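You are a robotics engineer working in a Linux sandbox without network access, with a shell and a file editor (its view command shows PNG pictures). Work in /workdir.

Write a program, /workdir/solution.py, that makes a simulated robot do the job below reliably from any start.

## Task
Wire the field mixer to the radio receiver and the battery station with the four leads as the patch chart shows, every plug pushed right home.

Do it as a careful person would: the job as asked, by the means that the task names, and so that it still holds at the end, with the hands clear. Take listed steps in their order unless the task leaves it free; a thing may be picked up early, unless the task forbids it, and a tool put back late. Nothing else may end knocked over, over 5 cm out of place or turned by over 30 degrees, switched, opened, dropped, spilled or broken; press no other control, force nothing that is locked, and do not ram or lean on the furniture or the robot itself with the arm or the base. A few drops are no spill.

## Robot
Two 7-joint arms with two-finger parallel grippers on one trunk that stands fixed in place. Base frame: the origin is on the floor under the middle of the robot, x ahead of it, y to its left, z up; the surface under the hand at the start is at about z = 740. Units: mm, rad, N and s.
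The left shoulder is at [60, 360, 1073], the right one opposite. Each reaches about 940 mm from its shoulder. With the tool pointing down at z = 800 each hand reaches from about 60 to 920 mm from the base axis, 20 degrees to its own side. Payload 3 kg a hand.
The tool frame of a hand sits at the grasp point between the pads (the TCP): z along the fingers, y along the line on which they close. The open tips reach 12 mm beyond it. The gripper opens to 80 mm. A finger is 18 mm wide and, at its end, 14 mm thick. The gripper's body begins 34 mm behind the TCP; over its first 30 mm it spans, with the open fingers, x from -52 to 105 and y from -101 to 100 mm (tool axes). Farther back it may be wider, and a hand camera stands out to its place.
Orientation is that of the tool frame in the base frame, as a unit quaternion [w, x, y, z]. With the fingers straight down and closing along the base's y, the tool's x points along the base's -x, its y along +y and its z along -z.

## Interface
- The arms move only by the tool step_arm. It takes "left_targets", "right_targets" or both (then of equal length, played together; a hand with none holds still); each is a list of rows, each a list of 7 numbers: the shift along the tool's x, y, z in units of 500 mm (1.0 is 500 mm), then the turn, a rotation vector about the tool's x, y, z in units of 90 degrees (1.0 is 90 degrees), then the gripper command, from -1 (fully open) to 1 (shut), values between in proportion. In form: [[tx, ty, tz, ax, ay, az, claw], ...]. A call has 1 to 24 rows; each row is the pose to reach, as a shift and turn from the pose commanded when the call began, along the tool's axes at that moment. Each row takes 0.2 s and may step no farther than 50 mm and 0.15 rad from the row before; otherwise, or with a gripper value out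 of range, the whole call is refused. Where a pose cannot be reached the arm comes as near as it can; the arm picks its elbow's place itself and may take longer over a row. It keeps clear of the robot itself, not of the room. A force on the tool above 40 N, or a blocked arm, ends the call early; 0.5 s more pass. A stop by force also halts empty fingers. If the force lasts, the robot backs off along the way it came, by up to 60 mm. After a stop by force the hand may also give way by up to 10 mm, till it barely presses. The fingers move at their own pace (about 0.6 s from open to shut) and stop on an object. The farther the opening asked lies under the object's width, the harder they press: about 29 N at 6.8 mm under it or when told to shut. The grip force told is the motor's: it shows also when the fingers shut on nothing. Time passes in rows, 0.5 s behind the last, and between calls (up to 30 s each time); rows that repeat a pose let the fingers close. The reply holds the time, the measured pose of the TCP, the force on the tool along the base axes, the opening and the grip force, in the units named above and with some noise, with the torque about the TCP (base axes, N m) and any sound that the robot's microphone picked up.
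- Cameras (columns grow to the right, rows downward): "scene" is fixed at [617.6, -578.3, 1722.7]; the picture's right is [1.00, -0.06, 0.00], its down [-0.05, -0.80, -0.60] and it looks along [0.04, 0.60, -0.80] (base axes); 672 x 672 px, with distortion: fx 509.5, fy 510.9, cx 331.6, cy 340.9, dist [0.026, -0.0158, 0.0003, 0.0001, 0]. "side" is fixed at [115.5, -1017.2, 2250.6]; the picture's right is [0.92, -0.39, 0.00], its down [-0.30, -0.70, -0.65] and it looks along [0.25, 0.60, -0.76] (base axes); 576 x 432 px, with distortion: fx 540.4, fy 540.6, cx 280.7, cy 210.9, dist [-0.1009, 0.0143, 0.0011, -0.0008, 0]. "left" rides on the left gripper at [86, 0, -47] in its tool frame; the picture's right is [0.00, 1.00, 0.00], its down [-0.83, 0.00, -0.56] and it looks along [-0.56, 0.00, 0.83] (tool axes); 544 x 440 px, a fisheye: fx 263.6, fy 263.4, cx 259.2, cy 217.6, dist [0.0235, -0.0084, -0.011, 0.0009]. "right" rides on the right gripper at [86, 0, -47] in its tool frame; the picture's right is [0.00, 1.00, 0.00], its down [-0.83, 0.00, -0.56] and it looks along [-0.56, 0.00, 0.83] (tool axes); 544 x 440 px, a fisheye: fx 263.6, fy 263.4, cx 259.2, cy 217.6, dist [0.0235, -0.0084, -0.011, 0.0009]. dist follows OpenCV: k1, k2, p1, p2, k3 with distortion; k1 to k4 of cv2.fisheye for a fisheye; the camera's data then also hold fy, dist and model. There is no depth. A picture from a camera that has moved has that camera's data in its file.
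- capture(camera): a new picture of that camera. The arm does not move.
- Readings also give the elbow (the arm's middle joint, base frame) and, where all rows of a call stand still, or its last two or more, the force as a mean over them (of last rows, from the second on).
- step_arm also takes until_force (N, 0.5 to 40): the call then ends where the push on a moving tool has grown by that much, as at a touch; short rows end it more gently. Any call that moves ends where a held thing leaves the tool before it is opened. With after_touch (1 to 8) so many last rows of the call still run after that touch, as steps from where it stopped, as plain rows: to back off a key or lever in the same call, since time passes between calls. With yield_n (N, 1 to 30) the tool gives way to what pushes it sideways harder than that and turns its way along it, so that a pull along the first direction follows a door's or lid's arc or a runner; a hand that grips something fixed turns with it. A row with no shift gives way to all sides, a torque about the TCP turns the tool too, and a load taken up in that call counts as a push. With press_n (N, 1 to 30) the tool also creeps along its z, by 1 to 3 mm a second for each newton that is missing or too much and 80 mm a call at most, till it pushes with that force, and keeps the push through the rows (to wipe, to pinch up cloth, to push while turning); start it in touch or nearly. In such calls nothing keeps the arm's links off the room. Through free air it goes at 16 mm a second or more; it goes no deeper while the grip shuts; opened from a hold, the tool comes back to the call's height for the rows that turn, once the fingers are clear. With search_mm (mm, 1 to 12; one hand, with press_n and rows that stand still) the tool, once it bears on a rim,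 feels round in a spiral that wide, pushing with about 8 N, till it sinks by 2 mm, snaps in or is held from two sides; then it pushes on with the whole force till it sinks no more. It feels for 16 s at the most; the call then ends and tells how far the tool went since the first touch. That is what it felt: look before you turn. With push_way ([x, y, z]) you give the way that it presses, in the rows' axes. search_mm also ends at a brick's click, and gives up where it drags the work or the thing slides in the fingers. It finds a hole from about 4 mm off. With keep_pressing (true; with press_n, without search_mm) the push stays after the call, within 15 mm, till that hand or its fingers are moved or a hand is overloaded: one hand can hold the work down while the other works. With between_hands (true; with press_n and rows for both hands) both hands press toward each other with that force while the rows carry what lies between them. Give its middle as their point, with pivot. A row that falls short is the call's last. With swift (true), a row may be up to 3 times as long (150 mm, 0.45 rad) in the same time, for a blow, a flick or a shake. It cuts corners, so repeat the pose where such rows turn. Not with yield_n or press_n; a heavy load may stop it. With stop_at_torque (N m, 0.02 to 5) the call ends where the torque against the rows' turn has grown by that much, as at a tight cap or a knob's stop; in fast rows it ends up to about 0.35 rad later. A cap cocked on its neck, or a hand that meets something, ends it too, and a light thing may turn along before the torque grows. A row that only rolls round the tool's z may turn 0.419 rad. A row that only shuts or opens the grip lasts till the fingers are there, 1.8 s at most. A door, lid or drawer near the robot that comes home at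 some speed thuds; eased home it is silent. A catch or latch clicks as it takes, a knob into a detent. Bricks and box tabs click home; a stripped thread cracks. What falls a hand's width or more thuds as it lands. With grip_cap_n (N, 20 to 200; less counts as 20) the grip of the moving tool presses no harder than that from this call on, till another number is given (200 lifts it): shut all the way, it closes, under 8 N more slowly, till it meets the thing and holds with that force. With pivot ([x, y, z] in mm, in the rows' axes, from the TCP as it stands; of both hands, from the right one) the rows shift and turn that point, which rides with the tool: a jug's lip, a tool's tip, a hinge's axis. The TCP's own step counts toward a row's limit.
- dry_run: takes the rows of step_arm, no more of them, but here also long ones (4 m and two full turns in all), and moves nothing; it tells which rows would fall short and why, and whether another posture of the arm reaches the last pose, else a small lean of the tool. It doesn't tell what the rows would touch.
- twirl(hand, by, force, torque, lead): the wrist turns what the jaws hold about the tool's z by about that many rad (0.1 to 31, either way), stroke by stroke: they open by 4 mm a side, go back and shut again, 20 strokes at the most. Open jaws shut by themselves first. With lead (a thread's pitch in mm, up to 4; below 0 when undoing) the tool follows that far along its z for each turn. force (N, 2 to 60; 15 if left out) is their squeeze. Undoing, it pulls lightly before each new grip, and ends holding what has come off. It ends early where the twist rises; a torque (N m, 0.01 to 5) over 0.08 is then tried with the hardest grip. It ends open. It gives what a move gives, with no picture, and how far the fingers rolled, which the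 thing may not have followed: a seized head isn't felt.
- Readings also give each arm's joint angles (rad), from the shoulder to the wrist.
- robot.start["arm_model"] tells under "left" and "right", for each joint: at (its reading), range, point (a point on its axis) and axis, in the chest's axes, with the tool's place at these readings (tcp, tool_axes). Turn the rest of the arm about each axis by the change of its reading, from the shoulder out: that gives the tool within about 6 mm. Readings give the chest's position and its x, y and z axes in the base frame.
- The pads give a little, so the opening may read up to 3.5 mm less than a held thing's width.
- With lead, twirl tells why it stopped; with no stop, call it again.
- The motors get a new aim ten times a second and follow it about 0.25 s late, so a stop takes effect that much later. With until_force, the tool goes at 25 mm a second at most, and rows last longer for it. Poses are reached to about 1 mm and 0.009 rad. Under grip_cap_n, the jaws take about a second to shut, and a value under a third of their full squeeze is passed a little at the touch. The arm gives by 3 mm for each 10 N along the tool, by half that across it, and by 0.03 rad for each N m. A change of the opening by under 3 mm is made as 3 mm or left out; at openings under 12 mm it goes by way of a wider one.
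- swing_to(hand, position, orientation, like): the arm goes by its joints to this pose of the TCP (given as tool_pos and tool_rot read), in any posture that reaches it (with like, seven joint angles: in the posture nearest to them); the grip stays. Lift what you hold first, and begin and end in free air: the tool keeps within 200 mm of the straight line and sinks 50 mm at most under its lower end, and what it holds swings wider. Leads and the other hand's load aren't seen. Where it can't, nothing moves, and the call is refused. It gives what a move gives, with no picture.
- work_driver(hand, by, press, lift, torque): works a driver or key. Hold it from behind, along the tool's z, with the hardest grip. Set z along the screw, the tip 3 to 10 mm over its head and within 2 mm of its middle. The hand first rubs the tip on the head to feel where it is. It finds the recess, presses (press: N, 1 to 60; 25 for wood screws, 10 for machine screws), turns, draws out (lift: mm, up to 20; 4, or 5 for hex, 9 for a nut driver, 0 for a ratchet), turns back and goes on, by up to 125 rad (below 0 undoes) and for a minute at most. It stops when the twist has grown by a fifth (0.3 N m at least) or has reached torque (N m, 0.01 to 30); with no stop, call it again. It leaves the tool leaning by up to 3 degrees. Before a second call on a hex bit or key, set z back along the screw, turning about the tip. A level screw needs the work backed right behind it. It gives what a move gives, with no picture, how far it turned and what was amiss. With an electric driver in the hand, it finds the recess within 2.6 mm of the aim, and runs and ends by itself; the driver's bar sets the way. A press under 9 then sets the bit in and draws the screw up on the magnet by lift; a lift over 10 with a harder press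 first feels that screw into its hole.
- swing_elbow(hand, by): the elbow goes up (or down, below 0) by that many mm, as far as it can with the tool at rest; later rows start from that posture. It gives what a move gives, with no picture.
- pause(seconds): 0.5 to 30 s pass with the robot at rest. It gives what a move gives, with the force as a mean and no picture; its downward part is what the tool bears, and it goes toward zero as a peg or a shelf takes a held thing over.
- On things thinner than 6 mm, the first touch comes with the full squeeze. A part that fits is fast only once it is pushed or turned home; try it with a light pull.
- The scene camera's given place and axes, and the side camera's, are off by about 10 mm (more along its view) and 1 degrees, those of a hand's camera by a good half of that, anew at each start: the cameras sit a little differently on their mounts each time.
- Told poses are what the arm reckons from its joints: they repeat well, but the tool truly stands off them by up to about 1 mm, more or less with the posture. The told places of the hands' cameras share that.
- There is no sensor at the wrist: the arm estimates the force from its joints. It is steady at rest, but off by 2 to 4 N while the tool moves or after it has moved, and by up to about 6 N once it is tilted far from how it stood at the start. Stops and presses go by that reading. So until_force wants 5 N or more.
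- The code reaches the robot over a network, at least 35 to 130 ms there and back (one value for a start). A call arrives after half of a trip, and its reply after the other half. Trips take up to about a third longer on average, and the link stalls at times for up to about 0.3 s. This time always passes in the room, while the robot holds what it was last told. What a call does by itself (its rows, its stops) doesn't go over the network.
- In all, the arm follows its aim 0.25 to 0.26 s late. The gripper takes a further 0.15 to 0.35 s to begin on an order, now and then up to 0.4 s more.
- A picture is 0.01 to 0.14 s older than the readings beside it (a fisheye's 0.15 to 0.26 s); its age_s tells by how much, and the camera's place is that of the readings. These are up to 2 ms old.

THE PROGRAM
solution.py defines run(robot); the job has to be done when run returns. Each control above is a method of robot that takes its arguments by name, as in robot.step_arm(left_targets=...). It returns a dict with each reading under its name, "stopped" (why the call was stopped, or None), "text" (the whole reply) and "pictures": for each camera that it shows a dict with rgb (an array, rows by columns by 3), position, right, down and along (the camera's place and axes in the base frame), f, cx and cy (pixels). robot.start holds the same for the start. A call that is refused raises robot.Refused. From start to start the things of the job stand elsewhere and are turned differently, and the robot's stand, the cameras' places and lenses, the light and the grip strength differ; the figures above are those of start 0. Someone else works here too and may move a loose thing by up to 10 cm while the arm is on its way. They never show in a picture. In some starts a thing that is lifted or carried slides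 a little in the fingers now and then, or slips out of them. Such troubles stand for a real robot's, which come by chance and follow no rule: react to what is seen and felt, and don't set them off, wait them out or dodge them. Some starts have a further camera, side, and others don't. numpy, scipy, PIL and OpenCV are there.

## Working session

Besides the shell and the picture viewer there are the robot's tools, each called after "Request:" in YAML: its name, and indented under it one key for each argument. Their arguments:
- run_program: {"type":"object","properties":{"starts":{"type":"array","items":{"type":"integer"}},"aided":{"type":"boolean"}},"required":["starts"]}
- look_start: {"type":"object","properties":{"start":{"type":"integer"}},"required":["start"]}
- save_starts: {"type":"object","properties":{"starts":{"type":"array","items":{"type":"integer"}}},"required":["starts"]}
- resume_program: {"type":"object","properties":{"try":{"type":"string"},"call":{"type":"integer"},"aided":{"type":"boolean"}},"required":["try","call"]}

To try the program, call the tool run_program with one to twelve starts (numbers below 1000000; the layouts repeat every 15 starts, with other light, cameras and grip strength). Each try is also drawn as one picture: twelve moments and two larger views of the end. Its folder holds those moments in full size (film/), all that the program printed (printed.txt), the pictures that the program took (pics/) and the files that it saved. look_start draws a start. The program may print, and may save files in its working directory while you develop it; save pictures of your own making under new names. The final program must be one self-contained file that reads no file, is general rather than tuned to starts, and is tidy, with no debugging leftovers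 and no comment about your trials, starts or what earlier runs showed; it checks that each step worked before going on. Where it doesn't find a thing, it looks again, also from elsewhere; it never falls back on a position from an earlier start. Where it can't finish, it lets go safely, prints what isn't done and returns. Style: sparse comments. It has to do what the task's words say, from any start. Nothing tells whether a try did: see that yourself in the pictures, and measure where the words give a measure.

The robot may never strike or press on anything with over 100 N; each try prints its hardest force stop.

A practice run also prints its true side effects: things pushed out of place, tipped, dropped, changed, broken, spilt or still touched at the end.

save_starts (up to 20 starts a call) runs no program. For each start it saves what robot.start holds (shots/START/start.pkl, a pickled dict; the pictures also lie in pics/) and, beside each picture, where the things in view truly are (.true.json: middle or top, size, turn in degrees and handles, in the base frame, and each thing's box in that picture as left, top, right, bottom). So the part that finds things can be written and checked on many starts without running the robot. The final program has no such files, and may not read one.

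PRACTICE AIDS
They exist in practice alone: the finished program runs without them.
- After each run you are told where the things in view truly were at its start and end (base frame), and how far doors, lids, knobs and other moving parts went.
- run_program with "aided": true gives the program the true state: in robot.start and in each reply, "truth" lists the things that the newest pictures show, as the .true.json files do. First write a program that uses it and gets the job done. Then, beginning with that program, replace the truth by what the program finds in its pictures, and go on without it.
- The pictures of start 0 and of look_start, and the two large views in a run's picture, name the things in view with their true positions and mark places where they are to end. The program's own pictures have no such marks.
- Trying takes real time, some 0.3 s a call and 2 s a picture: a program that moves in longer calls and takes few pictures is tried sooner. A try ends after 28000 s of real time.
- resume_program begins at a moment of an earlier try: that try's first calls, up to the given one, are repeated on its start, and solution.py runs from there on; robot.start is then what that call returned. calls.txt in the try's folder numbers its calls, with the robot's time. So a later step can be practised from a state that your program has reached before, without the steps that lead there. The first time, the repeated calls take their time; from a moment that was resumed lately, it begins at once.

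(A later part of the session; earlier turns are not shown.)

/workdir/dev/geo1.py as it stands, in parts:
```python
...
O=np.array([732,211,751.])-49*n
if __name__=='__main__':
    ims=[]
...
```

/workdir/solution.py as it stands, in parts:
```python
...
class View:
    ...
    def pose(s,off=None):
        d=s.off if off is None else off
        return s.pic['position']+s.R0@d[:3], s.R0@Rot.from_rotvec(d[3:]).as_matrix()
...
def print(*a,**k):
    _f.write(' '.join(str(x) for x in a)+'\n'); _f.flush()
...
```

```bash
mkdir -p /workdir/dev/p && cd /workdir/dev/p && cat > 10_base.py <<'E'
"""Wires the field mixer to the radio receiver and the battery station as the patch chart shows.

Lengths are in mm and angles in degrees. A pose is (x, y, z, heading, lean, roll): heading is the
way a held plug points, lean tips the hand back from it, and roll turns the hand about it.
"""
import itertools

import cv2
import numpy as np
from scipy import ndimage
from scipy.optimize import least_squares
from scipy.spatial.transform import Rotation

UP = np.array([0.0, 0.0, 1.0])
FLIP = np.diag([-1.0, 1.0, -1.0])
TABLE = 740.0
BOARD_THICKNESS = 11.0
SOCKET_HEIGHT = 51.0
RING_RADIUS = 10.6

# Sockets from left to right, as on the chart, each with its offset from the middle of the face.
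SOCKETS = {
    "receiver": {"A": 35.0, "B": -35.0},
    "mixer": {"IN 1": 100.0, "IN 2": 60.0, "IN 3": 20.0, "IN 4": -20.0, "TC": -60.0, "DC": -100.0},
    "station": {"TC": 35.0, "DC": -35.0},
}


class Setback(Exception):
    """A step did not work out."""


def way(heading):
    return np.array([np.cos(np.radians(heading)), np.sin(np.radians(heading)), 0.0])


def heading_of(vector):
    return np.degrees(np.arctan2(vector[1], vector[0]))


def wrap(angle):
    return (angle + 180.0) % 360.0 - 180.0


def pose_at(point, heading, lean=0.0, roll=0.0):
    return np.array([*point, heading, lean, roll], float)


def attitude(pose):
    return Rotation.from_euler("ZYX", [pose[3], -pose[4], pose[5]], degrees=True).as_matrix() @ FLIP


class View:
    """A hand camera's picture, with the arm's correction of the camera's mount."""

    def __init__(self, picture, mount, pose):
        self.picture, self.mount, self.pose = picture, mount, pose
        self.rgb = picture["rgb"].astype(np.float32)
        self.gray = self.rgb.mean(2)
        u, _, v = np.linalg.svd(np.array([picture["right"], picture["down"], picture["along"]]).T)
        self.told = u @ v

    def frame(self, mount=None):
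        mount = self.mount if mount is None else mount
        return (self.picture["position"] + self.told @ mount[:3],
                self.told @ Rotation.from_rotvec(mount[3:]).as_matrix())

    def project(self, points, mount=None):
        eye, axes = self.frame(mount)
        q, lens = (points - eye) @ axes, self.picture
        r = np.hypot(q[..., 0], q[..., 1]) + 1e-9
        angle = np.arctan2(r, q[..., 2])
        near = np.minimum(angle, 1.25) ** 2
        gain = angle * (1 + sum(k * near ** (i + 1) for i, k in enumerate(lens["dist"]))) / r
        return np.stack([lens["f"] * gain * q[..., 0] + lens["cx"], lens["fy"] * gain * q[..., 1] + lens["cy"]], -1)

    def sample(self, image, points):
        return cv2.remap(image, self.project(points).astype(np.float32), None, cv2.INTER_CUBIC)


class Arm:
    def __init__(self, robot, name):
        self.robot, self.name = robot, name
        self.side = 1 if name == "left" else -1
        self.shoulder = np.array(robot.start["arm_model"][name]["point"][0]) + robot.start["chest position"]
        self.mount = np.zeros(6)
        self.aim = np.zeros(6)
        self.read(robot.start)
        self.aim, self.width = self.pose, min(80.0, self.opening)

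    def read(self, reply):
        w, *xyz = reply[self.name + "_tool_rot"]
        turn = Rotation.from_matrix(Rotation.from_quat([*xyz, w]).as_matrix() @ FLIP)
        heading, pitch, roll = turn.as_euler("ZYX", degrees=True)
        self.pose = pose_at(reply[self.name + "_tool_pos"], self.aim[3] + wrap(heading - self.aim[3]), -pitch, roll)
        self.force = np.array(reply[self.name + "_ft_force"], float)
        self.opening = reply[self.name + "_opening"]
        self.stopped, self.text = reply.get("stopped"), reply.get("text", "")
        log_read(self, reply)  #DBG

    def play(self, poses, **options):
        """Runs through the poses from the last aim on; tells whether it got to the end."""
        for first in range(0, len(poses), 24):
            part, axes = poses[first:first + 24], attitude(self.aim)
            rows = [[*(axes.T @ (pose[:3] - self.aim[:3]) / 500),
                     *(Rotation.from_matrix(axes.T @ attitude(pose)).as_rotvec() / (np.pi / 2)),
                     1 - self.width / 40] for pose in part]
            reply = self.robot.step_arm(**{self.name + "_targets": np.array(rows).tolist()}, **options)
            self.aim = (self.aim + part[-1]) / 2 if reply["stopped"] else part[-1]
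            self.read(reply)
            if self.stopped or "press_n" in options:
                self.aim = self.pose
            if self.stopped:
                return False
        return True

    def path(self, start, end, step=45.0, eased=False):
        change = end - start
        count = max(1, np.linalg.norm(change[:3]) / step, np.abs(change[3:]).sum() / 8)
        share = np.linspace(0, 1, int(np.ceil(count * (np.pi / 2 if eased else 1))) + 1)[1:]
        if eased:
            share = (1 - np.cos(np.pi * share)) / 2
        return [start + change * s for s in share]

    def move(self, *poses, step=45.0, eased=False, settle=0, **options):
        """Moves through free air, from the measured pose on."""
        self.aim = self.pose
        rows = []
        for start, end in zip((self.aim, *poses), poses):
            rows += self.path(start, end, step, eased)
        return self.play(rows + rows[-1:] * settle, **options)

    def go(self, *poses, **options):
        if not self.move(*poses, **options):
            raise Setback(f"the {self.name} hand was stopped: {self.stopped}")
        if np.linalg.norm(self.pose[:3] - poses[-1][:3]) > 12 or abs(self.pose[3] - poses[-1][3]) > 8:
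            raise Setback(f"the {self.name} hand fell short")

    def grip(self, width):
        self.width = width
        self.play([self.aim])

    def look(self, tag=""):
        reply = self.robot.capture(camera=self.name)
        log_picture(self, reply, tag)  #DBG
        return View(reply["pictures"][self.name], self.mount, self.pose)


E
cat > 20_rings.py <<'E'
def ring_template(pitch):
    reach = int(13.3 / pitch)
    r = np.hypot(*np.meshgrid(*[np.arange(-reach, reach + 1) * pitch] * 2))
    return cv2.GaussianBlur(((r < RING_RADIUS) & (r > 3)).astype(np.float32), (0, 0), 2), reach


def find_ring(view, guess, across, reach):
    """The pixel at the middle of the socket's pale ring near the guess, or None."""
    pitch = 0.35
    template, margin = ring_template(pitch)
    half = int(reach / pitch) + margin
    grid = np.arange(-half, half + 1) * pitch
    patch = view.sample(view.gray, guess + grid[None, :, None] * across + grid[:, None, None] * UP)
    _, score, _, (i, j) = cv2.minMaxLoc(cv2.matchTemplate(patch, template, cv2.TM_CCOEFF_NORMED))
    if score < 0.82:
        return None
    centre = np.array([grid[i + margin], grid[j + margin]])
    spokes = np.array([way(angle)[:2] for angle in np.arange(0, 360, 7.5)])
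    radii = np.arange(7.5, 13.01, 0.1)
    patch = cv2.GaussianBlur(patch, (0, 0), 1)
    for _ in range(2):
        points = (centre + spokes[:, None] * radii[None, :, None]) / pitch + half
        fall = np.maximum(-np.diff(ndimage.map_coordinates(patch, [points[..., 1], points[..., 0]], order=1)), 0)
        fall = np.maximum(fall - 0.4 * fall.max(1, keepdims=True), 0)
        edge = fall @ (radii[1:] - 0.05) / (fall.sum(1) + 1e-9)
        fit = least_squares(lambda x: spokes @ x[:2] + x[2] - edge, [0, 0, RING_RADIUS], loss="cauchy", f_scale=0.15)
        centre = centre + fit.x[:2]
    if np.sqrt(np.mean(fit.fun ** 2)) > 0.3:
        return None
    return view.project(guess + centre[0] * across + centre[1] * UP)


def ring_spots(view, height):
    """Everything that looks like a ring at socket height, as rows of x, y and a score."""
    pitch, eye, spots = 0.7, view.frame()[0], []
    template, margin = ring_template(pitch)
    ys, zs = eye[1] + np.arange(-420, 420, pitch), height + np.arange(-32, 32, pitch)
    for x in eye[0] + np.arange(160, 560, 30):
        strip = view.sample(view.gray, np.stack(np.broadcast_arrays(x, ys[None], zs[:, None]), -1))
        match = cv2.matchTemplate(strip, template, cv2.TM_CCOEFF_NORMED)
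        for j, i in np.argwhere((match > 0.7) & (match == ndimage.maximum_filter(match, 15))):
            ray = np.array([x, ys[i + margin], zs[j + margin]]) - eye
            spot = eye + ray * (height - eye[2]) / ray[2]
            if abs(spot[0] - x) < 22 and strip[j:j + 2 * margin, i:i + 2 * margin].std() > 8:
                spots.append([*spot[:2], match[j, i]])
    kept = []
    for spot in sorted(spots, key=lambda s: -s[2]):
        if all(np.hypot(spot[0] - k[0], spot[1] - k[1]) > 12 for k in kept):
            kept.append(spot)
    return np.array(kept).reshape(-1, 3)


class Device:
    """A box, placed by the middle of its row of sockets and the heading into its face."""

    def __init__(self, name, place):
        self.name, self.place = name, np.array(place, float)
        self.offsets = np.array(list(SOCKETS[name].values()))

    @property
    def heading(self):
        return self.place[3]

    def point(self, left=0.0, out=0.0, up=0.0, place=None):
        place = self.place if place is None else place
        return place[:3] + way(place[3] + 90) * left - way(place[3]) * out + UP * up

    def sightings(self, view, reach):
        found = [(u, find_ring(view, self.point(u), way(self.heading + 90), reach)) for u in self.offsets]
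        return [(view, u, pixel) for u, pixel in found if pixel is not None]

    def misfit(self, sightings, place, mount=None):
        return [view.project(self.point(u, place=place), mount) - pixel for view, u, pixel in sightings]

    def match(self, spots, reach):
        """Moves the device to the row of spots that fits its sockets; returns the spots left over."""
        best, span = None, self.offsets[0] - self.offsets[-1]
        for a, b in itertools.permutations(spots[:, :2], 2):
            heading, middle = heading_of(a - b) - 90, (a + b) / 2
            shift = np.linalg.norm(middle - self.place[:2])
            if abs(np.linalg.norm(a - b) / span - 1) > 0.09 or abs(wrap(heading)) > 30 or shift > reach:
                continue
            row = middle + self.offsets[:, None] / span * (a - b)
            gaps = np.linalg.norm(row[:, None] - spots[None, :, :2], axis=2)
            score = (spots[:, 2] * (gaps < 6)).max(1).sum() - shift / 1000
            if (gaps.min(1) < 6).sum() >= 0.8 * len(row) and (best is None or score > best[0]):
                best = score, [*middle, self.place[2], wrap(heading)], spots[gaps.min(0) > 15]
        if best is None:
            raise Setback(f"the {self.name} is not in sight")
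        self.place = np.array(best[1])
        return best[2]


def calibrate(arm, devices, left):
    """Fits the camera's mount and the devices' places to rings seen from many attitudes."""
    seen = [[] for _ in devices]
    starts = [device.place.copy() for device in devices]

    def misfit(x):
        rows = [x[:3] / 20, x[3:6] / 0.04]
        for device, sightings, place, start in zip(devices, seen, x[6:].reshape(-1, 4), starts):
            rows += device.misfit(sightings, place, x[:6]) + [(place - start) / [60, 60, 30, 15]]
        return np.concatenate(rows)

    for shift, out, up, turn, lean, roll in (
            (0, 150, 110, 0, 8, 0), (60, 115, 62, -35, 0, 0), (0, 105, 70, 0, 10, 22), (0, 95, 60, 0, 28, 0),
            (0, 105, 70, 0, 10, -22), (-60, 115, 62, 35, 0, 0), (0, 75, 50, 0, -5, 0), (0, 65, 15, 0, 8, 0)):
        arm.go(pose_at(devices[0].point(left + shift, out, up), devices[0].heading + turn, lean, roll), settle=3)
        view = arm.look("cal")
        for device, sightings in zip(devices, seen):
            sightings += device.sightings(view, 14)
        fit = least_squares(misfit, np.concatenate([arm.mount] + [device.place for device in devices]),
                            x_scale="jac", loss="soft_l1", f_scale=0.5)
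        arm.mount[:] = fit.x[:6]
        for device, place in zip(devices, fit.x[6:].reshape(-1, 4)):
            device.place = place
    log("cal", arm.name, [len(s) for s in seen], fit.x[:3], np.degrees(fit.x[3:6]), fit.x[6:], np.median(np.abs(fit.fun)).round(2), np.abs(fit.fun).max().round(2))  #DBG
    if len(seen[0]) < 8 or np.median(np.abs(fit.fun)) > 0.5:
        raise Setback(f"the {arm.name} camera could not be checked against the sockets")


E
cat > 00_dbg.py <<'E'
import pickle as _pk, time as _tm, numpy as _np
_np.set_printoptions(precision=2, suppress=True, linewidth=220)
_LOG=[]; _F=None; _CALLS=[0]; TRUTH={}
def log(*a):
    global _F
    if _F is None: _F=open('dbg.txt','w')
    _F.write('# '+' '.join((f'{x:.2f}' if isinstance(x,(float,_np.floating)) else str(x)) for x in a)+'\n'); _F.flush()
def log_read(arm,reply):
    global _F
    if _F is None: _F=open('dbg.txt','w')
    ex=[l[:110] for l in reply.get('text','').split('\n') if l and not l.startswith(('t:','left_','right_','chest','left joints','right joints'))]
    _F.write(f"t {reply.get('t')} {arm.name[0]} {arm.pose} e{(arm.pose-arm.aim)[:3]} F{arm.force} op {arm.opening} {ex or ''}\n"); _F.flush()
def log_picture(arm,reply,tag,cam=None):
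    cam=cam or arm.name
    TRUTH['now']=reply.get('truth')
    e=dict(tag=tag,cam=cam,pic=reply['pictures'][cam],pose=arm.pose.copy(),mount=arm.mount.copy(),truth=reply.get('truth'),opening=arm.opening)
    with open('log.pk','ab') as f: _pk.dump(e,f)
    _LOG.append(tag); log('pic',len(_LOG)-1,tag,cam)
def outside(arm,tag,cam='scene'):
    log_picture(arm,arm.robot.capture(camera=cam),tag,cam)
def truth(name):
    return [t for t in (TRUTH.get('now') or []) if t['name']==name]
E
cat > /workdir/dev/build.py <<'E'
import sys,glob,re
# build.py [tail.py]  -> solution.py (debug build); build.py final -> clean build
parts=sorted(glob.glob('/workdir/dev/p/*.py'))
if sys.argv[1:]==['final']:
    s=''.join(open(p).read() for p in parts if '00_dbg' not in p)
    s=''.join(l for l in s.splitlines(True) if not l.rstrip().endswith('#DBG'))
    s=re.sub(r'\.look\([^()]*\)','.look()',s).replace('def look(self, tag=""):','def look(self):')
    open('/workdir/solution.py','w').write(s.rstrip()+'\n')
else:
    s=''.join(open(p).read() for p in parts)
    open('/workdir/dev/lib.py','w').write(s)
    for t in sys.argv[1:]: s+='\n'+open(t).read()
    open('/workdir/solution.py','w').write(s)
compile(s,'solution.py','exec')
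E
cat > /workdir/dev/u.py <<'E'
import pickle,glob,cv2,numpy as np,sys
sys.path.insert(0,'/workdir/dev')
import lib
from lib import *
lib.log=lambda *a:print('#',*[(f'{x:.2f}' if isinstance(x,(float,np.floating)) else x) for x in a])
def load(run):
    d=glob.glob(f'/workdir/runs/{int(run):03d}_*')[0]; out=[]
    with open(d+'/log.pk','rb') as f:
        while True:
            try: out.append(pickle.load(f))
            except EOFError: break
    return out
def V(e,mount=None): return View(e['pic'],e['mount'] if mount is None else mount,e['pose'])
def T(e,name): return [t for t in e['truth'] or [] if t['name']==name]
def sheet(ims,cols,path='/workdir/dev/a.png',labels=None):
    h=max(i.shape[0] for i in ims); w=max(i.shape[1] for i in ims); out=[]
    for k,i in enumerate(ims):
        i=np.clip(i,0,255).astype(np.uint8)
        if i.ndim==2: i=np.dstack([i]*3)
        o=np.zeros((h,w,3),np.uint8); o[:i.shape[0],:i.shape[1]]=i
        if labels: cv2.putText(o,str(labels[k]),(4,16),0,.55,(0,255,0),1,cv2.LINE_AA)
        out.append(o)
    while len(out)%cols: out.append(out[0]*0)
    cv2.imwrite(path,np.vstack([np.hstack(out[k:k+cols]) for k in range(0,len(out),cols)])[:,:,::-1])
def pic(e,sc=1):
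    im=e['pic']['rgb']
    if e['cam'] in('left','right'): im=im[::-1,::-1]
    k=sc*544/im.shape[1] if e['cam'] in('left','right') else sc*440/im.shape[0]
    return cv2.resize(im,None,fx=k,fy=k,interpolation=cv2.INTER_AREA if k<1 else cv2.INTER_CUBIC)
if __name__=='__main__':
    L=load(sys.argv[1]); sc=float(sys.argv[2]); cols=int(sys.argv[3]); ids=[]
    for a in sys.argv[4:]:
        if a.isdigit(): ids.append(int(a))
        elif '-' in a and a[0].isdigit(): ids+=range(int(a.split('-')[0]),min(len(L),int(a.split('-')[1])+1))
        else: ids+=[i for i,e in enumerate(L) if e['tag'].startswith(a)]
    sheet([pic(L[i],sc) for i in ids],cols,labels=[f"{i} {L[i]['tag']}" for i in ids])
E
cd /workdir; python dev/build.py; python - <<'E'
import sys; sys.path.insert(0,'dev')
from u import *
import json,time
for s in range(15):
    d=pickle.load(open(f'shots/{s}/start.pkl','rb'))
    if s==0: print([k for k in d if 'chest' in k])
    v=View(d['pictures']['left'],np.zeros(6),None)
    t=time.time(); sp=ring_spots(v,791); m=Device('mixer',[700,250,791,0])
    try: m.match(sp,500)
    except Setback as e: print(e,end=' ')
    print(s,len(sp),m.place,round(time.time()-t,2))
E
```

```text
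['chest position', 'chest axes']
0 9 [681.16 213.99 791.     1.67] 0.27
1 8 [734.14 204.48 791.    -2.36] 0.24
2 12 [692.13 259.21 791.    -0.51] 0.24
3 9 [704.53 276.19 791.    -0.47] 0.22
4 9 [707.12 207.07 791.     1.39] 0.21
5 12 [688.5  274.01 791.    -3.8 ] 0.17
6 14 [679.7  229.52 791.     1.72] 0.19
7 11 [708.43 256.39 791.     1.72] 0.24
8 11 [745.05 200.39 791.    -1.72] 0.17
9 15 [773.45 232.97 791.     0.2 ] 0.21
10 14 [767.16 267.69 791.     0.39] 0.22
11 11 [712.21 218.44 791.    -0.35] 0.23
12 11 [692.35 292.93 791.    -0.56] 0.23
13 10 [707.08 282.01 791.     1.81] 0.24
14 12 [684.4  245.82 791.    -0.47] 0.23
```

```bash
cd /workdir; cat > dev/t_collect.py <<'E'
def run(robot):
    L,R=Arm(robot,'left'),Arm(robot,'right')
    L.width=R.width=0
    R.go(pose_at((690,-310,1000),0,-5),settle=2); R.look('side_r')
    R.go(pose_at((420,-480,1050),0))
    L.go(pose_at((520,720,1000),0,-5),settle=2); L.look('side_l')
    L.go(pose_at((500,250,960),0,20),settle=2); v=L.look('panel')
    sp=ring_spots(v,791); m=Device('mixer',[700,250,791,0]); sp=m.match(sp,500)
    rec=Device('receiver',[*m.point(259.5),m.heading]); st=Device('station',[*m.point(-249.5),m.heading])
    log(m.place,rec.place,st.place)
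    for d in (rec,st):
        try: sp=d.match(sp,130)
        except Setback as e: log(e)
    log(m.place,rec.place,st.place)
    calibrate(L,[m,rec,st],100)
    L.go(pose_at(m.point(0,100,200),m.heading,35),settle=2); L.look('chart')
    L.go(pose_at(m.point(0,-20,230),m.heading,30),settle=2); L.look('chart2')
    def near(A,cols,pose):
        A.go(pose,settle=2); A.look('side2')
        ts=[truth(c+' plug')[:1] for c in cols]
        for t in ts:
            if not t: continue
            c=np.array(t[0]['centre']); h=-90*A.side
            p=c-way(h)*-20; p[2]=830
            r=p-A.shoulder; r[2]=0; n=np.linalg.norm(r); p-=r/n*max(0,n-790)
            A.go(pose_at(p+UP*50,h)); A.go(pose_at(p,h),settle=3); A.look('near')
        A.go(pose)
    near(L,('red','blue'),pose_at((520,720,1000),0,-5))
    L.go(pose_at((400,620,1050),0))
    R.go(pose_at(st.point(0,170,200),0))
    calibrate(R,[st,m],0)
    R.go(pose_at(st.point(0,170,200),0))
    near(R,('yellow','white'),pose_at((690,-310,1000),0,-5))
    log([ (t['name'],t['centre'],t['yaw']) for n in ('field mixer','battery station') for t in truth(n)])
E
python dev/build.py dev/t_collect.py
```

```text
(no output)
```

Request:
run_program:
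  starts: [16,18,20,24,27,29]
  aided: true

```text
start 16: the program ran to its end; ended at 97 s after 64 calls; force stops 0; side effects: none; picture: runs/010_start16/film.png
truly, at the start (base frame, mm): red lead middle [669.0, 849.0, 743.0]; red plug middle [667.0, 717.0, 747.0], turned 4.0 degrees; red plug middle [708.0, 722.0, 747.0], turned 8.0 degrees; blue lead middle [572.0, 807.0, 743.0]; blue plug middle [581.0, 667.0, 747.0], turned 4.0 degrees; blue plug middle [628.0, 695.0, 747.0], turned 7.0 degrees; yellow lead middle [882.0, -381.0, 743.0]; yellow plug middle [896.0, -257.0, 746.0], turned 165.0 degrees; yellow plug middle [936.0, -268.0, 746.0], turned 165.0 degrees; white lead middle [790.0, -412.0, 743.0]; white plug middle [724.0, -308.0, 746.0], turned -157.0 degrees; white plug middle [763.0, -292.0, 746.0], turned -157.0 degrees; battery station middle [776.0, -46.0, 797.0], turned -93.0 degrees
truly, at the end (base frame, mm): red lead middle [669.0, 849.0, 743.0]; red plug middle [667.0, 717.0, 747.0], turned 4.0 degrees; red plug middle [708.0, 722.0, 747.0], turned 8.0 degrees; blue lead middle [572.0, 807.0, 743.0]; blue plug middle [581.0, 667.0, 747.0], turned 4.0 degrees; blue plug middle [628.0, 695.0, 747.0], turned 7.0 degrees; yellow lead middle [882.0, -381.0, 743.0]; yellow plug middle [896.0, -257.0, 746.0], turned 165.0 degrees; yellow plug middle [936.0, -268.0, 746.0], turned 165.0 degrees; white lead middle [790.0, -412.0, 743.0]; white plug middle [724.0, -308.0, 746.0], turned -157.0 degrees; white plug middle [763.0, -292.0, 746.0], turned -157.0 degrees; battery station middle [776.0, -46.0, 797.0], turned -93.0 degrees; camera middle [20.0, 720.0, 924.0], turned 10.0 degrees

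start 18: the program crashed; ended at 75 s after 54 calls; force stops 0; side effects: none; picture: runs/010_start18/film.png
truly, at the start (base frame, mm): red lead middle [637.0, 915.0, 743.0]; red plug middle [624.0, 783.0, 747.0], turned 2.0 degrees; red plug middle [666.0, 786.0, 747.0], turned 2.0 degrees; blue lead middle [489.0, 828.0, 743.0]; blue plug middle [428.0, 710.0, 747.0], turned -20.0 degrees; blue plug middle [468.0, 697.0, 747.0], turned -20.0 degrees; yellow lead middle [786.0, -275.0, 745.0]; yellow plug middle [836.0, -161.0, 746.0], turned 146.0 degrees; yellow plug middle [870.0, -185.0, 746.0], turned 147.0 degrees; white lead middle [776.0, -301.0, 744.0]; white plug middle [690.0, -211.0, 746.0], turned -147.0 degrees; white plug middle [728.0, -189.0, 746.0], turned -55.0 degrees; battery station middle [754.0, 33.0, 797.0], turned -91.0 degrees; radio receiver middle [762.0, 538.0, 826.0], turned -91.0 degrees
truly, at the end (base frame, mm): red lead middle [637.0, 915.0, 743.0]; red plug middle [624.0, 783.0, 747.0], turned 2.0 degrees; red plug middle [666.0, 786.0, 747.0], turned 2.0 degrees; blue lead middle [489.0, 828.0, 743.0]; blue plug middle [428.0, 710.0, 747.0], turned -20.0 degrees; blue plug middle [468.0, 697.0, 747.0], turned -20.0 degrees; yellow lead middle [786.0, -275.0, 745.0]; yellow plug middle [836.0, -161.0, 746.0], turned 146.0 degrees; yellow plug middle [870.0, -185.0, 746.0], turned 147.0 degrees; white lead middle [776.0, -301.0, 744.0]; white plug middle [690.0, -211.0, 746.0], turned -147.0 degrees; white plug middle [728.0, -189.0, 746.0], turned -55.0 degrees; battery station middle [754.0, 33.0, 797.0], turned -91.0 degrees; work board middle [673.0, 284.0, 745.0], turned -91.0 degrees; field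 mixer middle [758.0, 283.0, 793.0], turned -91.0 degrees; patch chart middle [973.0, 291.0, 873.0], turned -90.0 degrees
Traceback (most recent call last):
  File "solution.py", line 323, in run
    calibrate(R,[st,m],0)
    ~~~~~~~~~^^^^^^^^^^^^
  File "solution.py", line 289, in calibrate
    raise Setback(f"the {arm.name} camera could not be checked against the sockets")
<run_path>.Setback: the right camera could not be checked against the sockets

start 20: the program crashed; ended at 78 s after 54 calls; force stops 0; side effects: none; picture: runs/010_start20/film.png
truly, at the start (base frame, mm): red lead middle [628.0, 865.0, 743.0]; red plug middle [624.0, 732.0, 747.0], turned 6.0 degrees; red plug middle [665.0, 738.0, 747.0], turned 6.0 degrees; blue lead middle [360.0, 817.0, 743.0]; blue plug middle [412.0, 694.0, 747.0], turned 31.0 degrees; blue plug middle [447.0, 717.0, 747.0], turned 31.0 degrees; yellow lead middle [804.0, -308.0, 744.0]; yellow plug middle [820.0, -188.0, 746.0], turned 163.0 degrees; yellow plug middle [862.0, -193.0, 746.0], turned 162.0 degrees; white lead middle [748.0, -323.0, 743.0]; white plug middle [730.0, -197.0, 746.0], turned 2.0 degrees; white plug middle [772.0, -206.0, 746.0], turned -1.0 degrees; work board middle [656.0, 267.0, 745.0], turned -93.0 degrees; field mixer middle [741.0, 262.0, 793.0], turned -93.0 degrees; radio receiver middle [755.0, 517.0, 826.0], turned -93.0 degrees
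truly, at the end (base frame, mm): red lead middle [628.0, 865.0, 743.0]; red plug middle [624.0, 732.0, 747.0], turned 6.0 degrees; red plug middle [665.0, 738.0, 747.0], turned 6.0 degrees; blue lead middle [360.0, 817.0, 743.0]; blue plug middle [412.0, 694.0, 747.0], turned 31.0 degrees; blue plug middle [447.0, 717.0, 747.0], turned 31.0 degrees; yellow lead middle [804.0, -308.0, 744.0]; yellow plug middle [820.0, -188.0, 746.0], turned 163.0 degrees; yellow plug middle [862.0, -193.0, 746.0], turned 162.0 degrees; white lead middle [748.0, -323.0, 743.0]; white plug middle [730.0, -197.0, 746.0], turned 2.0 degrees; white plug middle [772.0, -206.0, 746.0], turned -1.0 degrees; battery station middle [726.0, 13.0, 797.0], turned -93.0 degrees; work board middle [656.0, 267.0, 745.0], turned -93.0 degrees; field mixer middle [741.0, 262.0, 793.0], turned -93.0 degrees; patch chart middle [970.0, 231.0, 873.0], turned -88.0 degrees
Traceback (most recent call last):
  File "solution.py", line 323, in run
    calibrate(R,[st,m],0)
    ~~~~~~~~~^^^^^^^^^^^^
  File "solution.py", line 289, in calibrate
    raise Setback(f"the {arm.name} camera could not be checked against the sockets")
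<run_path>.Setback: the right camera could not be checked against the sockets

start 24: the program crashed; ended at 81 s after 54 calls; force stops 0; side effects: none; picture: runs/010_start24/film.png
truly, at the start (base frame, mm): red lead middle [663.0, 826.0, 743.0]; red plug middle [705.0, 700.0, 747.0], turned 26.0 degrees; red plug middle [743.0, 720.0, 747.0], turned 26.0 degrees; blue lead middle [525.0, 723.0, 743.0]; blue plug middle [498.0, 593.0, 747.0], turned -4.0 degrees; blue plug middle [540.0, 591.0, 747.0], turned -4.0 degrees; yellow lead middle [829.0, -404.0, 743.0]; yellow plug middle [841.0, -280.0, 746.0], turned 166.0 degrees; yellow plug middle [882.0, -291.0, 746.0], turned 166.0 degrees; white lead middle [759.0, -357.0, 743.0]; white plug middle [759.0, -234.0, 746.0], turned 171.0 degrees; white plug middle [801.0, -241.0, 746.0], turned 171.0 degrees; battery station middle [822.0, -18.0, 797.0], turned -89.0 degrees; work board middle [733.0, 231.0, 745.0], turned -89.0 degrees; radio receiver middle [814.0, 487.0, 826.0], turned -89.0 degrees; field mixer middle [818.0, 232.0, 793.0], turned -89.0 degrees
truly, at the end (base frame, mm): red lead middle [663.0, 826.0, 743.0]; red plug middle [705.0, 700.0, 747.0], turned 26.0 degrees; red plug middle [743.0, 720.0, 747.0], turned 26.0 degrees; blue lead middle [525.0, 723.0, 743.0]; blue plug middle [498.0, 593.0, 747.0], turned -4.0 degrees; blue plug middle [540.0, 591.0, 747.0], turned -4.0 degrees; yellow lead middle [829.0, -404.0, 743.0]; yellow plug middle [841.0, -280.0, 746.0], turned 166.0 degrees; yellow plug middle [882.0, -291.0, 746.0], turned 166.0 degrees; white lead middle [759.0, -357.0, 743.0]; white plug middle [759.0, -234.0, 746.0], turned 171.0 degrees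; white plug middle [801.0, -241.0, 746.0], turned 171.0 degrees; battery station middle [822.0, -18.0, 797.0], turned -89.0 degrees; work board middle [733.0, 231.0, 745.0], turned -89.0 degrees; field mixer middle [818.0, 232.0, 793.0], turned -89.0 degrees; patch chart middle [1021.0, 211.0, 873.0], turned -89.0 degrees
Traceback (most recent call last):
  File "solution.py", line 323, in run
    calibrate(R,[st,m],0)
    ~~~~~~~~~^^^^^^^^^^^^
  File "solution.py", line 289, in calibrate
    raise Setback(f"the {arm.name} camera could not be checked against the sockets")
<run_path>.Setback: the right camera could not be checked against the sockets

start 27: the program ran to its end; ended at 94 s after 64 calls; force stops 0; side effects: none; picture: runs/010_start27/film.png
truly, at the start (base frame, mm): red lead middle [686.0, 911.0, 743.0]; red plug middle [711.0, 781.0, 747.0], turned 18.0 degrees; red plug middle [751.0, 796.0, 747.0], turned 19.0 degrees; blue lead middle [520.0, 888.0, 743.0]; blue plug middle [506.0, 756.0, 747.0], turned 2.0 degrees; blue plug middle [548.0, 759.0, 747.0], turned 2.0 degrees; yellow lead middle [710.0, -302.0, 744.0]; yellow plug middle [763.0, -177.0, 746.0], turned 150.0 degrees; yellow plug middle [804.0, -233.0, 746.0], turned 172.0 degrees; white lead middle [696.0, -296.0, 745.0]; white plug middle [665.0, -177.0, 746.0], turned -173.0 degrees; white plug middle [702.0, -174.0, 746.0], turned -134.0 degrees; battery station middle [726.0, 40.0, 797.0], turned -91.0 degrees; work board middle [646.0, 291.0, 745.0], turned -91.0 degrees; field mixer middle [731.0, 290.0, 793.0], turned -91.0 degrees; radio receiver middle [736.0, 545.0, 826.0], turned -91.0 degrees
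truly, at the end (base frame, mm): red lead middle [686.0, 911.0, 743.0]; red plug middle [711.0, 781.0, 747.0], turned 18.0 degrees; red plug middle [751.0, 796.0, 747.0], turned 19.0 degrees; blue lead middle [520.0, 888.0, 743.0]; blue plug middle [506.0, 756.0, 747.0], turned 2.0 degrees; blue plug middle [548.0, 759.0, 747.0], turned 2.0 degrees; yellow lead middle [710.0, -302.0, 744.0]; yellow plug middle [763.0, -177.0, 746.0], turned 150.0 degrees; yellow plug middle [804.0, -233.0, 746.0], turned 172.0 degrees; white lead middle [696.0, -296.0, 745.0]; white plug middle [665.0, -177.0, 746.0], turned -173.0 degrees; white plug middle [702.0, -174.0, 746.0], turned -134.0 degrees; battery station middle [726.0, 40.0, 797.0], turned -91.0 degrees; radio receiver middle [736.0, 545.0, 826.0], turned -91.0 degrees

start 29: the program crashed; ended at 81 s after 54 calls; force stops 0; side effects: none; picture: runs/010_start29/film.png
truly, at the start (base frame, mm): red lead middle [717.0, 829.0, 743.0]; red plug middle [699.0, 697.0, 747.0], turned 0.0 degrees; red plug middle [741.0, 699.0, 747.0], turned 0.0 degrees; blue lead middle [455.0, 866.0, 743.0]; blue plug middle [420.0, 738.0, 747.0], turned -8.0 degrees; blue plug middle [462.0, 733.0, 747.0], turned -8.0 degrees; yellow lead middle [847.0, -331.0, 743.0]; yellow plug middle [813.0, -211.0, 746.0], turned -173.0 degrees; yellow plug middle [855.0, -207.0, 746.0], turned -173.0 degrees; white lead middle [730.0, -357.0, 743.0]; white plug middle [727.0, -234.0, 746.0], turned 172.0 degrees; white plug middle [769.0, -240.0, 746.0], turned 172.0 degrees; radio receiver middle [734.0, 498.0, 826.0], turned -90.0 degrees; work board middle [648.0, 243.0, 745.0], turned -90.0 degrees; battery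 station middle [731.0, -7.0, 797.0], turned -90.0 degrees; field mixer middle [733.0, 243.0, 793.0], turned -90.0 degrees
truly, at the end (base frame, mm): red lead middle [717.0, 829.0, 743.0]; red plug middle [699.0, 697.0, 747.0], turned 0.0 degrees; red plug middle [741.0, 699.0, 747.0], turned 0.0 degrees; blue lead middle [455.0, 866.0, 743.0]; blue plug middle [420.0, 738.0, 747.0], turned -8.0 degrees; blue plug middle [462.0, 733.0, 747.0], turned -8.0 degrees; yellow lead middle [847.0, -331.0, 743.0]; yellow plug middle [813.0, -211.0, 746.0], turned -173.0 degrees; yellow plug middle [855.0, -207.0, 746.0], turned -173.0 degrees; white lead middle [730.0, -357.0, 743.0]; white plug middle [727.0, -234.0, 746.0], turned 172.0 degrees; white plug middle [769.0, -240.0, 746.0], turned 172.0 degrees; battery station middle [731.0, -7.0, 797.0], turned -90.0 degrees; work board middle [648.0, 243.0, 745.0], turned -90.0 degrees; field mixer middle [733.0, 243.0, 793.0], turned -90.0 degrees; patch chart middle [969.0, 196.0, 873.0], turned -91.0 degrees
Traceback (most recent call last):
  File "solution.py", line 323, in run
    calibrate(R,[st,m],0)
    ~~~~~~~~~^^^^^^^^^^^^
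  File "solution.py", line 289, in calibrate
    raise Setback(f"the {arm.name} camera could not be checked against the sockets")
<run_path>.Setback: the right camera could not be checked against the sockets
```

```bash
cd /workdir; ls runs; grep -h "^# [^p]" runs/01*/dbg.txt
```

```text
002_start0
003_start0
004_start0
005_start0
006_start0
007_start0
008_start0
009_start0
010_start16
010_start18
010_start20
010_start24
010_start27
010_start29
# [737.68 201.62 791.    -2.84] [750.55 460.81 791.    -2.84] [725.31 -47.57 791.    -2.84]
# [737.68 201.62 791.    -2.84] [752.59 463.55 791.    -3.29] [724.18 -47.9  791.    -3.09]
# cal left [36, 16, 5] [ 2.93 -3.36  3.27] [-0.62  0.06 -0.24] [739.66 205.69 790.92  -2.83 751.98 465.93 791.1   -2.6  726.76 -42.61 791.21  -2.49] 0.11 0.36
# cal right [10, 39] [ 0.83 -4.95 14.36] [0.18 0.07 0.36] [726.86 -43.31 790.62  -2.74 738.99 206.53 790.73  -2.79] 0.12 10.12
# [('battery station', [776.0, -46.0, 797.0], -93.0)]
# [707.53 273.6  791.    -1.  ] [712.06 533.06 791.    -1.  ] [703.17  24.14 791.    -1.  ]
# [707.53 273.6  791.    -1.  ] [710.99 526.72 791.    -0.99] [704.13  25.17 791.    -0.92]
# cal left [36, 16, 4] [ 3.87 -1.86 -1.98] [-0.45  0.85  0.01] [710.51 284.22 790.68  -0.97 714.34 543.97 790.92  -1.02 705.71  35.15 791.02  -0.88] 0.07 0.37
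# cal right [4, 38] [1.24 5.14 2.19] [-0.49  0.16  0.89] [706.07  33.12 791.57  -1.26 710.19 282.46 792.13  -1.35] 0.09 9.08
# [689.07 263.95 791.    -2.66] [701.12 523.17 791.    -2.66] [677.48  14.72 791.    -2.66]
# [689.07 263.95 791.    -2.66] [699.97 518.   791.    -1.84] [678.72  14.29 791.    -2.47]
# cal left [38, 15, 4] [-1.84 -3.61 -0.17] [-0.69  0.35  0.33] [692.02 264.82 790.33  -3.13 706.43 524.59 790.31  -3.06 677.99  15.31 790.23  -3.17] 0.11 0.53
# cal right [4, 35] [ 3.    6.32 -3.02] [-0.51  0.44 -0.01] [677.15  16.22 790.88  -3.18 691.26 265.42 791.27  -3.44] 0.07 7.26
# [764.73 225.21 791.     1.53] [757.81 484.62 791.     1.53] [771.4  -24.2  791.     1.53]
# [764.73 225.21 791.     1.53] [758.27 483.59 791.     1.17] [771.51 -26.99 791.     2.21]
# cal left [36, 15, 5] [ 0.31 -0.14  3.53] [-0.26  0.45  0.19] [769.14 229.55 790.7    1.   764.68 489.72 790.87   1.01 773.4  -20.65 790.56   1.02] 0.10 0.36
# cal right [4, 38] [1.94 4.06 0.12] [ 0.16 -0.13 -0.86] [773.41 -18.7  791.39   1.17 768.96 231.34 791.24   1.12] 0.08 7.25
# [680.21 285.79 791.    -1.75] [688.13 545.17 791.    -1.75] [672.6   36.4  791.    -1.75]
# [680.21 285.79 791.    -1.75] [688.09 549.65 791.    -0.88] [672.87  35.21 791.    -2.13]
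# cal left [36, 16, 5] [ 5.48 -2.06  5.32] [-0.73 -0.04 -0.24] [683.47 290.47 790.35  -1.26 688.06 550.54 790.9   -1.17 677.88  41.13 790.26  -1.09] 0.09 0.32
# cal right [8, 39] [ 3.21 -3.86 -9.17] [ 0.11 -0.28 -0.27] [676.49  40.92 791.18  -1.03 680.96 290.61 791.78  -1.33] 0.10 11.01
# [('battery station', [726.0, 40.0, 797.0], -91.0)]
# [675.67 243.03 791.    -0.58] [678.29 502.51 791.    -0.58] [673.15  -6.46 791.    -0.58]
# [675.67 243.03 791.    -0.58] [678.17 498.1  791.    -0.84] [674.19  -2.21 791.    -0.82]
# cal left [33, 15, 5] [-0.15  5.35 -0.6 ] [ 0.32  0.19 -0.17] [683.41 243.99 790.49  -0.34 684.49 504.6  790.71  -0.17 682.18  -6.12 790.39  -0.2 ] 0.10 0.60
# cal right [7, 39] [-1.89 -0.01  4.91] [ 0.53  0.31 -0.3 ] [683.22  -7.02 790.5   -0.31 684.4  242.67 790.35  -0.43] 0.17 5.43
```

```bash
cd /workdir; python - <<'E'
import re
s=open('dev/u.py').read()
s=s.replace("""d=glob.glob(f'/workdir/runs/{int(run):03d}_*')[0]; out=[]""","""a=str(run).split(':'); d=glob.glob(f'/workdir/runs/{int(a[0]):03d}_start{a[1] if a[1:] else "*"}')[0]; out=[]""")
open('dev/u.py','w').write(s)
E
python dev/u.py 10:16 .75 4 0-26
```

```text
(no output)
```

View /workdir/dev/a.png

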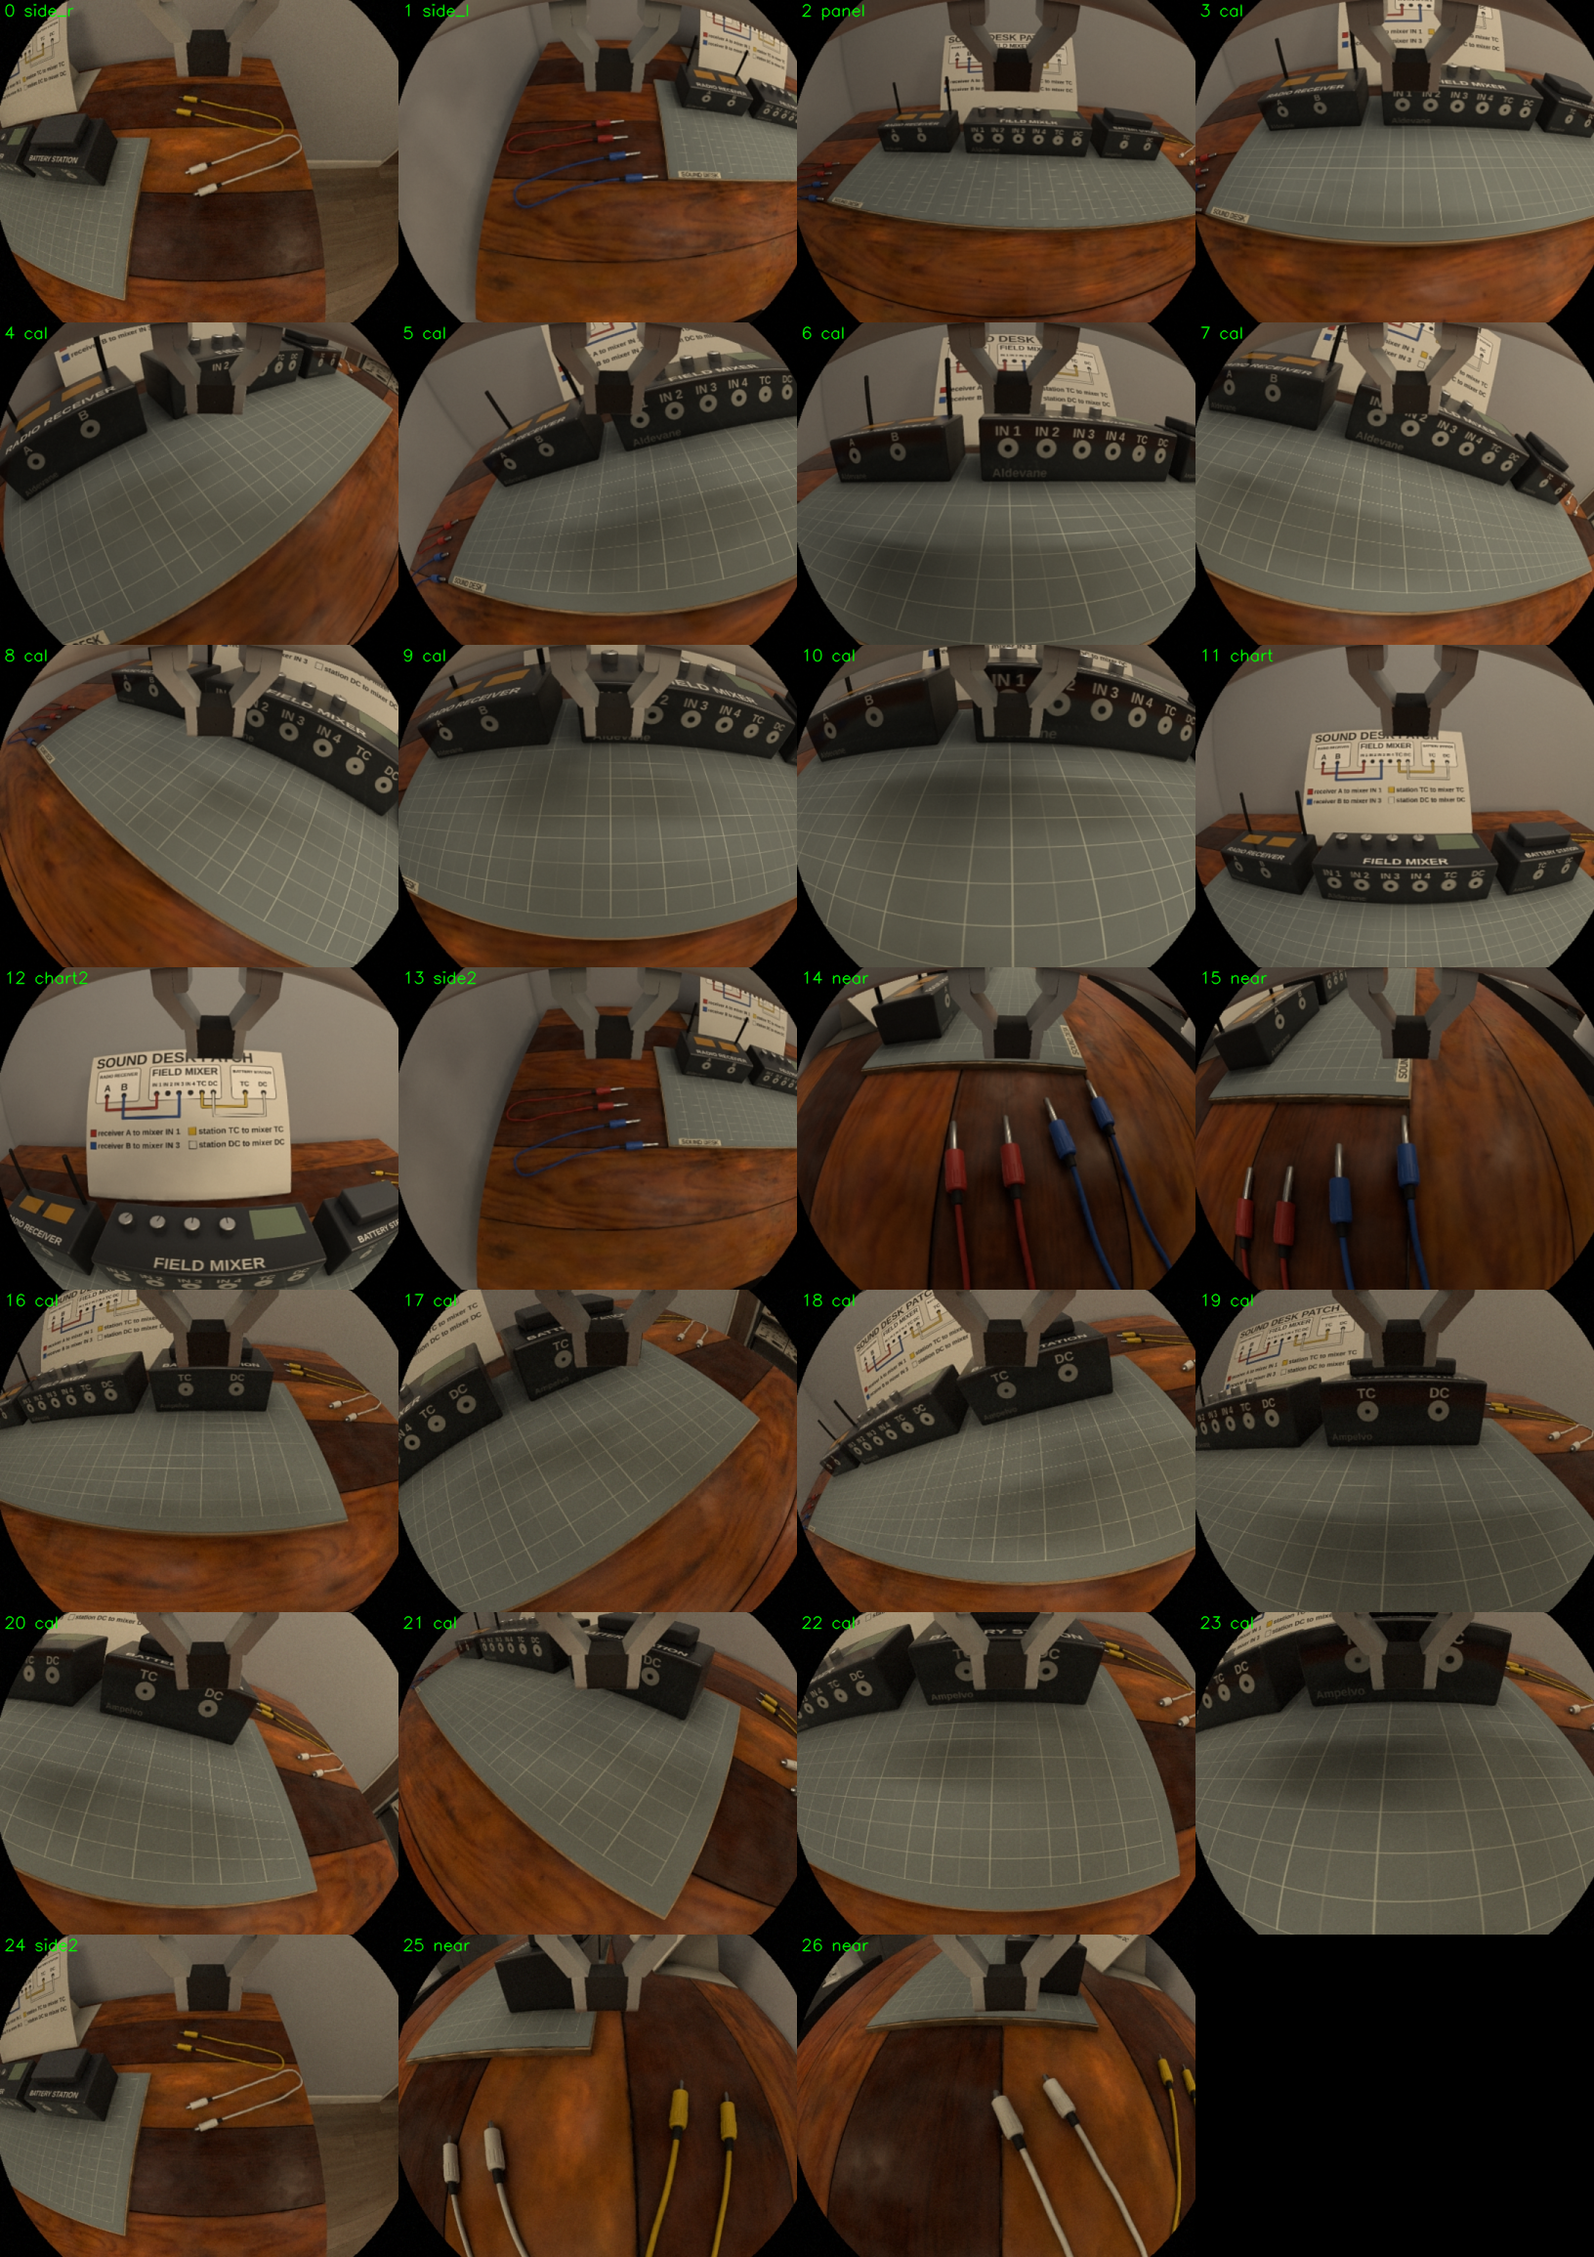

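```bash
cd /workdir; cat > /tmp/a.py <<'E'
import sys; sys.path.insert(0,'dev')
from u import *
P={16:[726.86,-43.31,790.62,-2.74,738.99,206.53,790.73,-2.79,0.83,-4.95,14.36,0.18,0.07,0.36],18:[706.07,33.12,791.57,-1.26,710.19,282.46,792.13,-1.35,1.24,5.14,2.19,-0.49,0.16,0.89],20:[677.15,16.22,790.88,-3.18,691.26,265.42,791.27,-3.44,3,6.32,-3.02,-0.51,0.44,-0.01]}
ims=[];lab=[]
for s,p in P.items():
    L=load(f'10:{s}'); p=np.array(p); m=np.r_[p[8:11],np.radians(p[11:])]
    for e in L[16:24]:
        v=V(e,m)
        for d in (Device('station',p[:4]),Device('mixer',p[4:8])):
            for u in d.offsets:
                if d.name=='mixer' and u>-50: continue
                g=np.arange(-20,20,.5); a=way(d.heading+90)
                im=v.sample(v.rgb,d.point(u)-g[None,:,None]*a-g[:,None,None]*UP)
                px=find_ring(v,d.point(u),a,8)
                ims.append(im*1.5); lab.append('-' if px is None else f'{np.linalg.norm(px-v.project(d.point(u))):.2f}')
sheet(ims,16,labels=lab)
E
python /tmp/a.py
```

```text
(no output)
```

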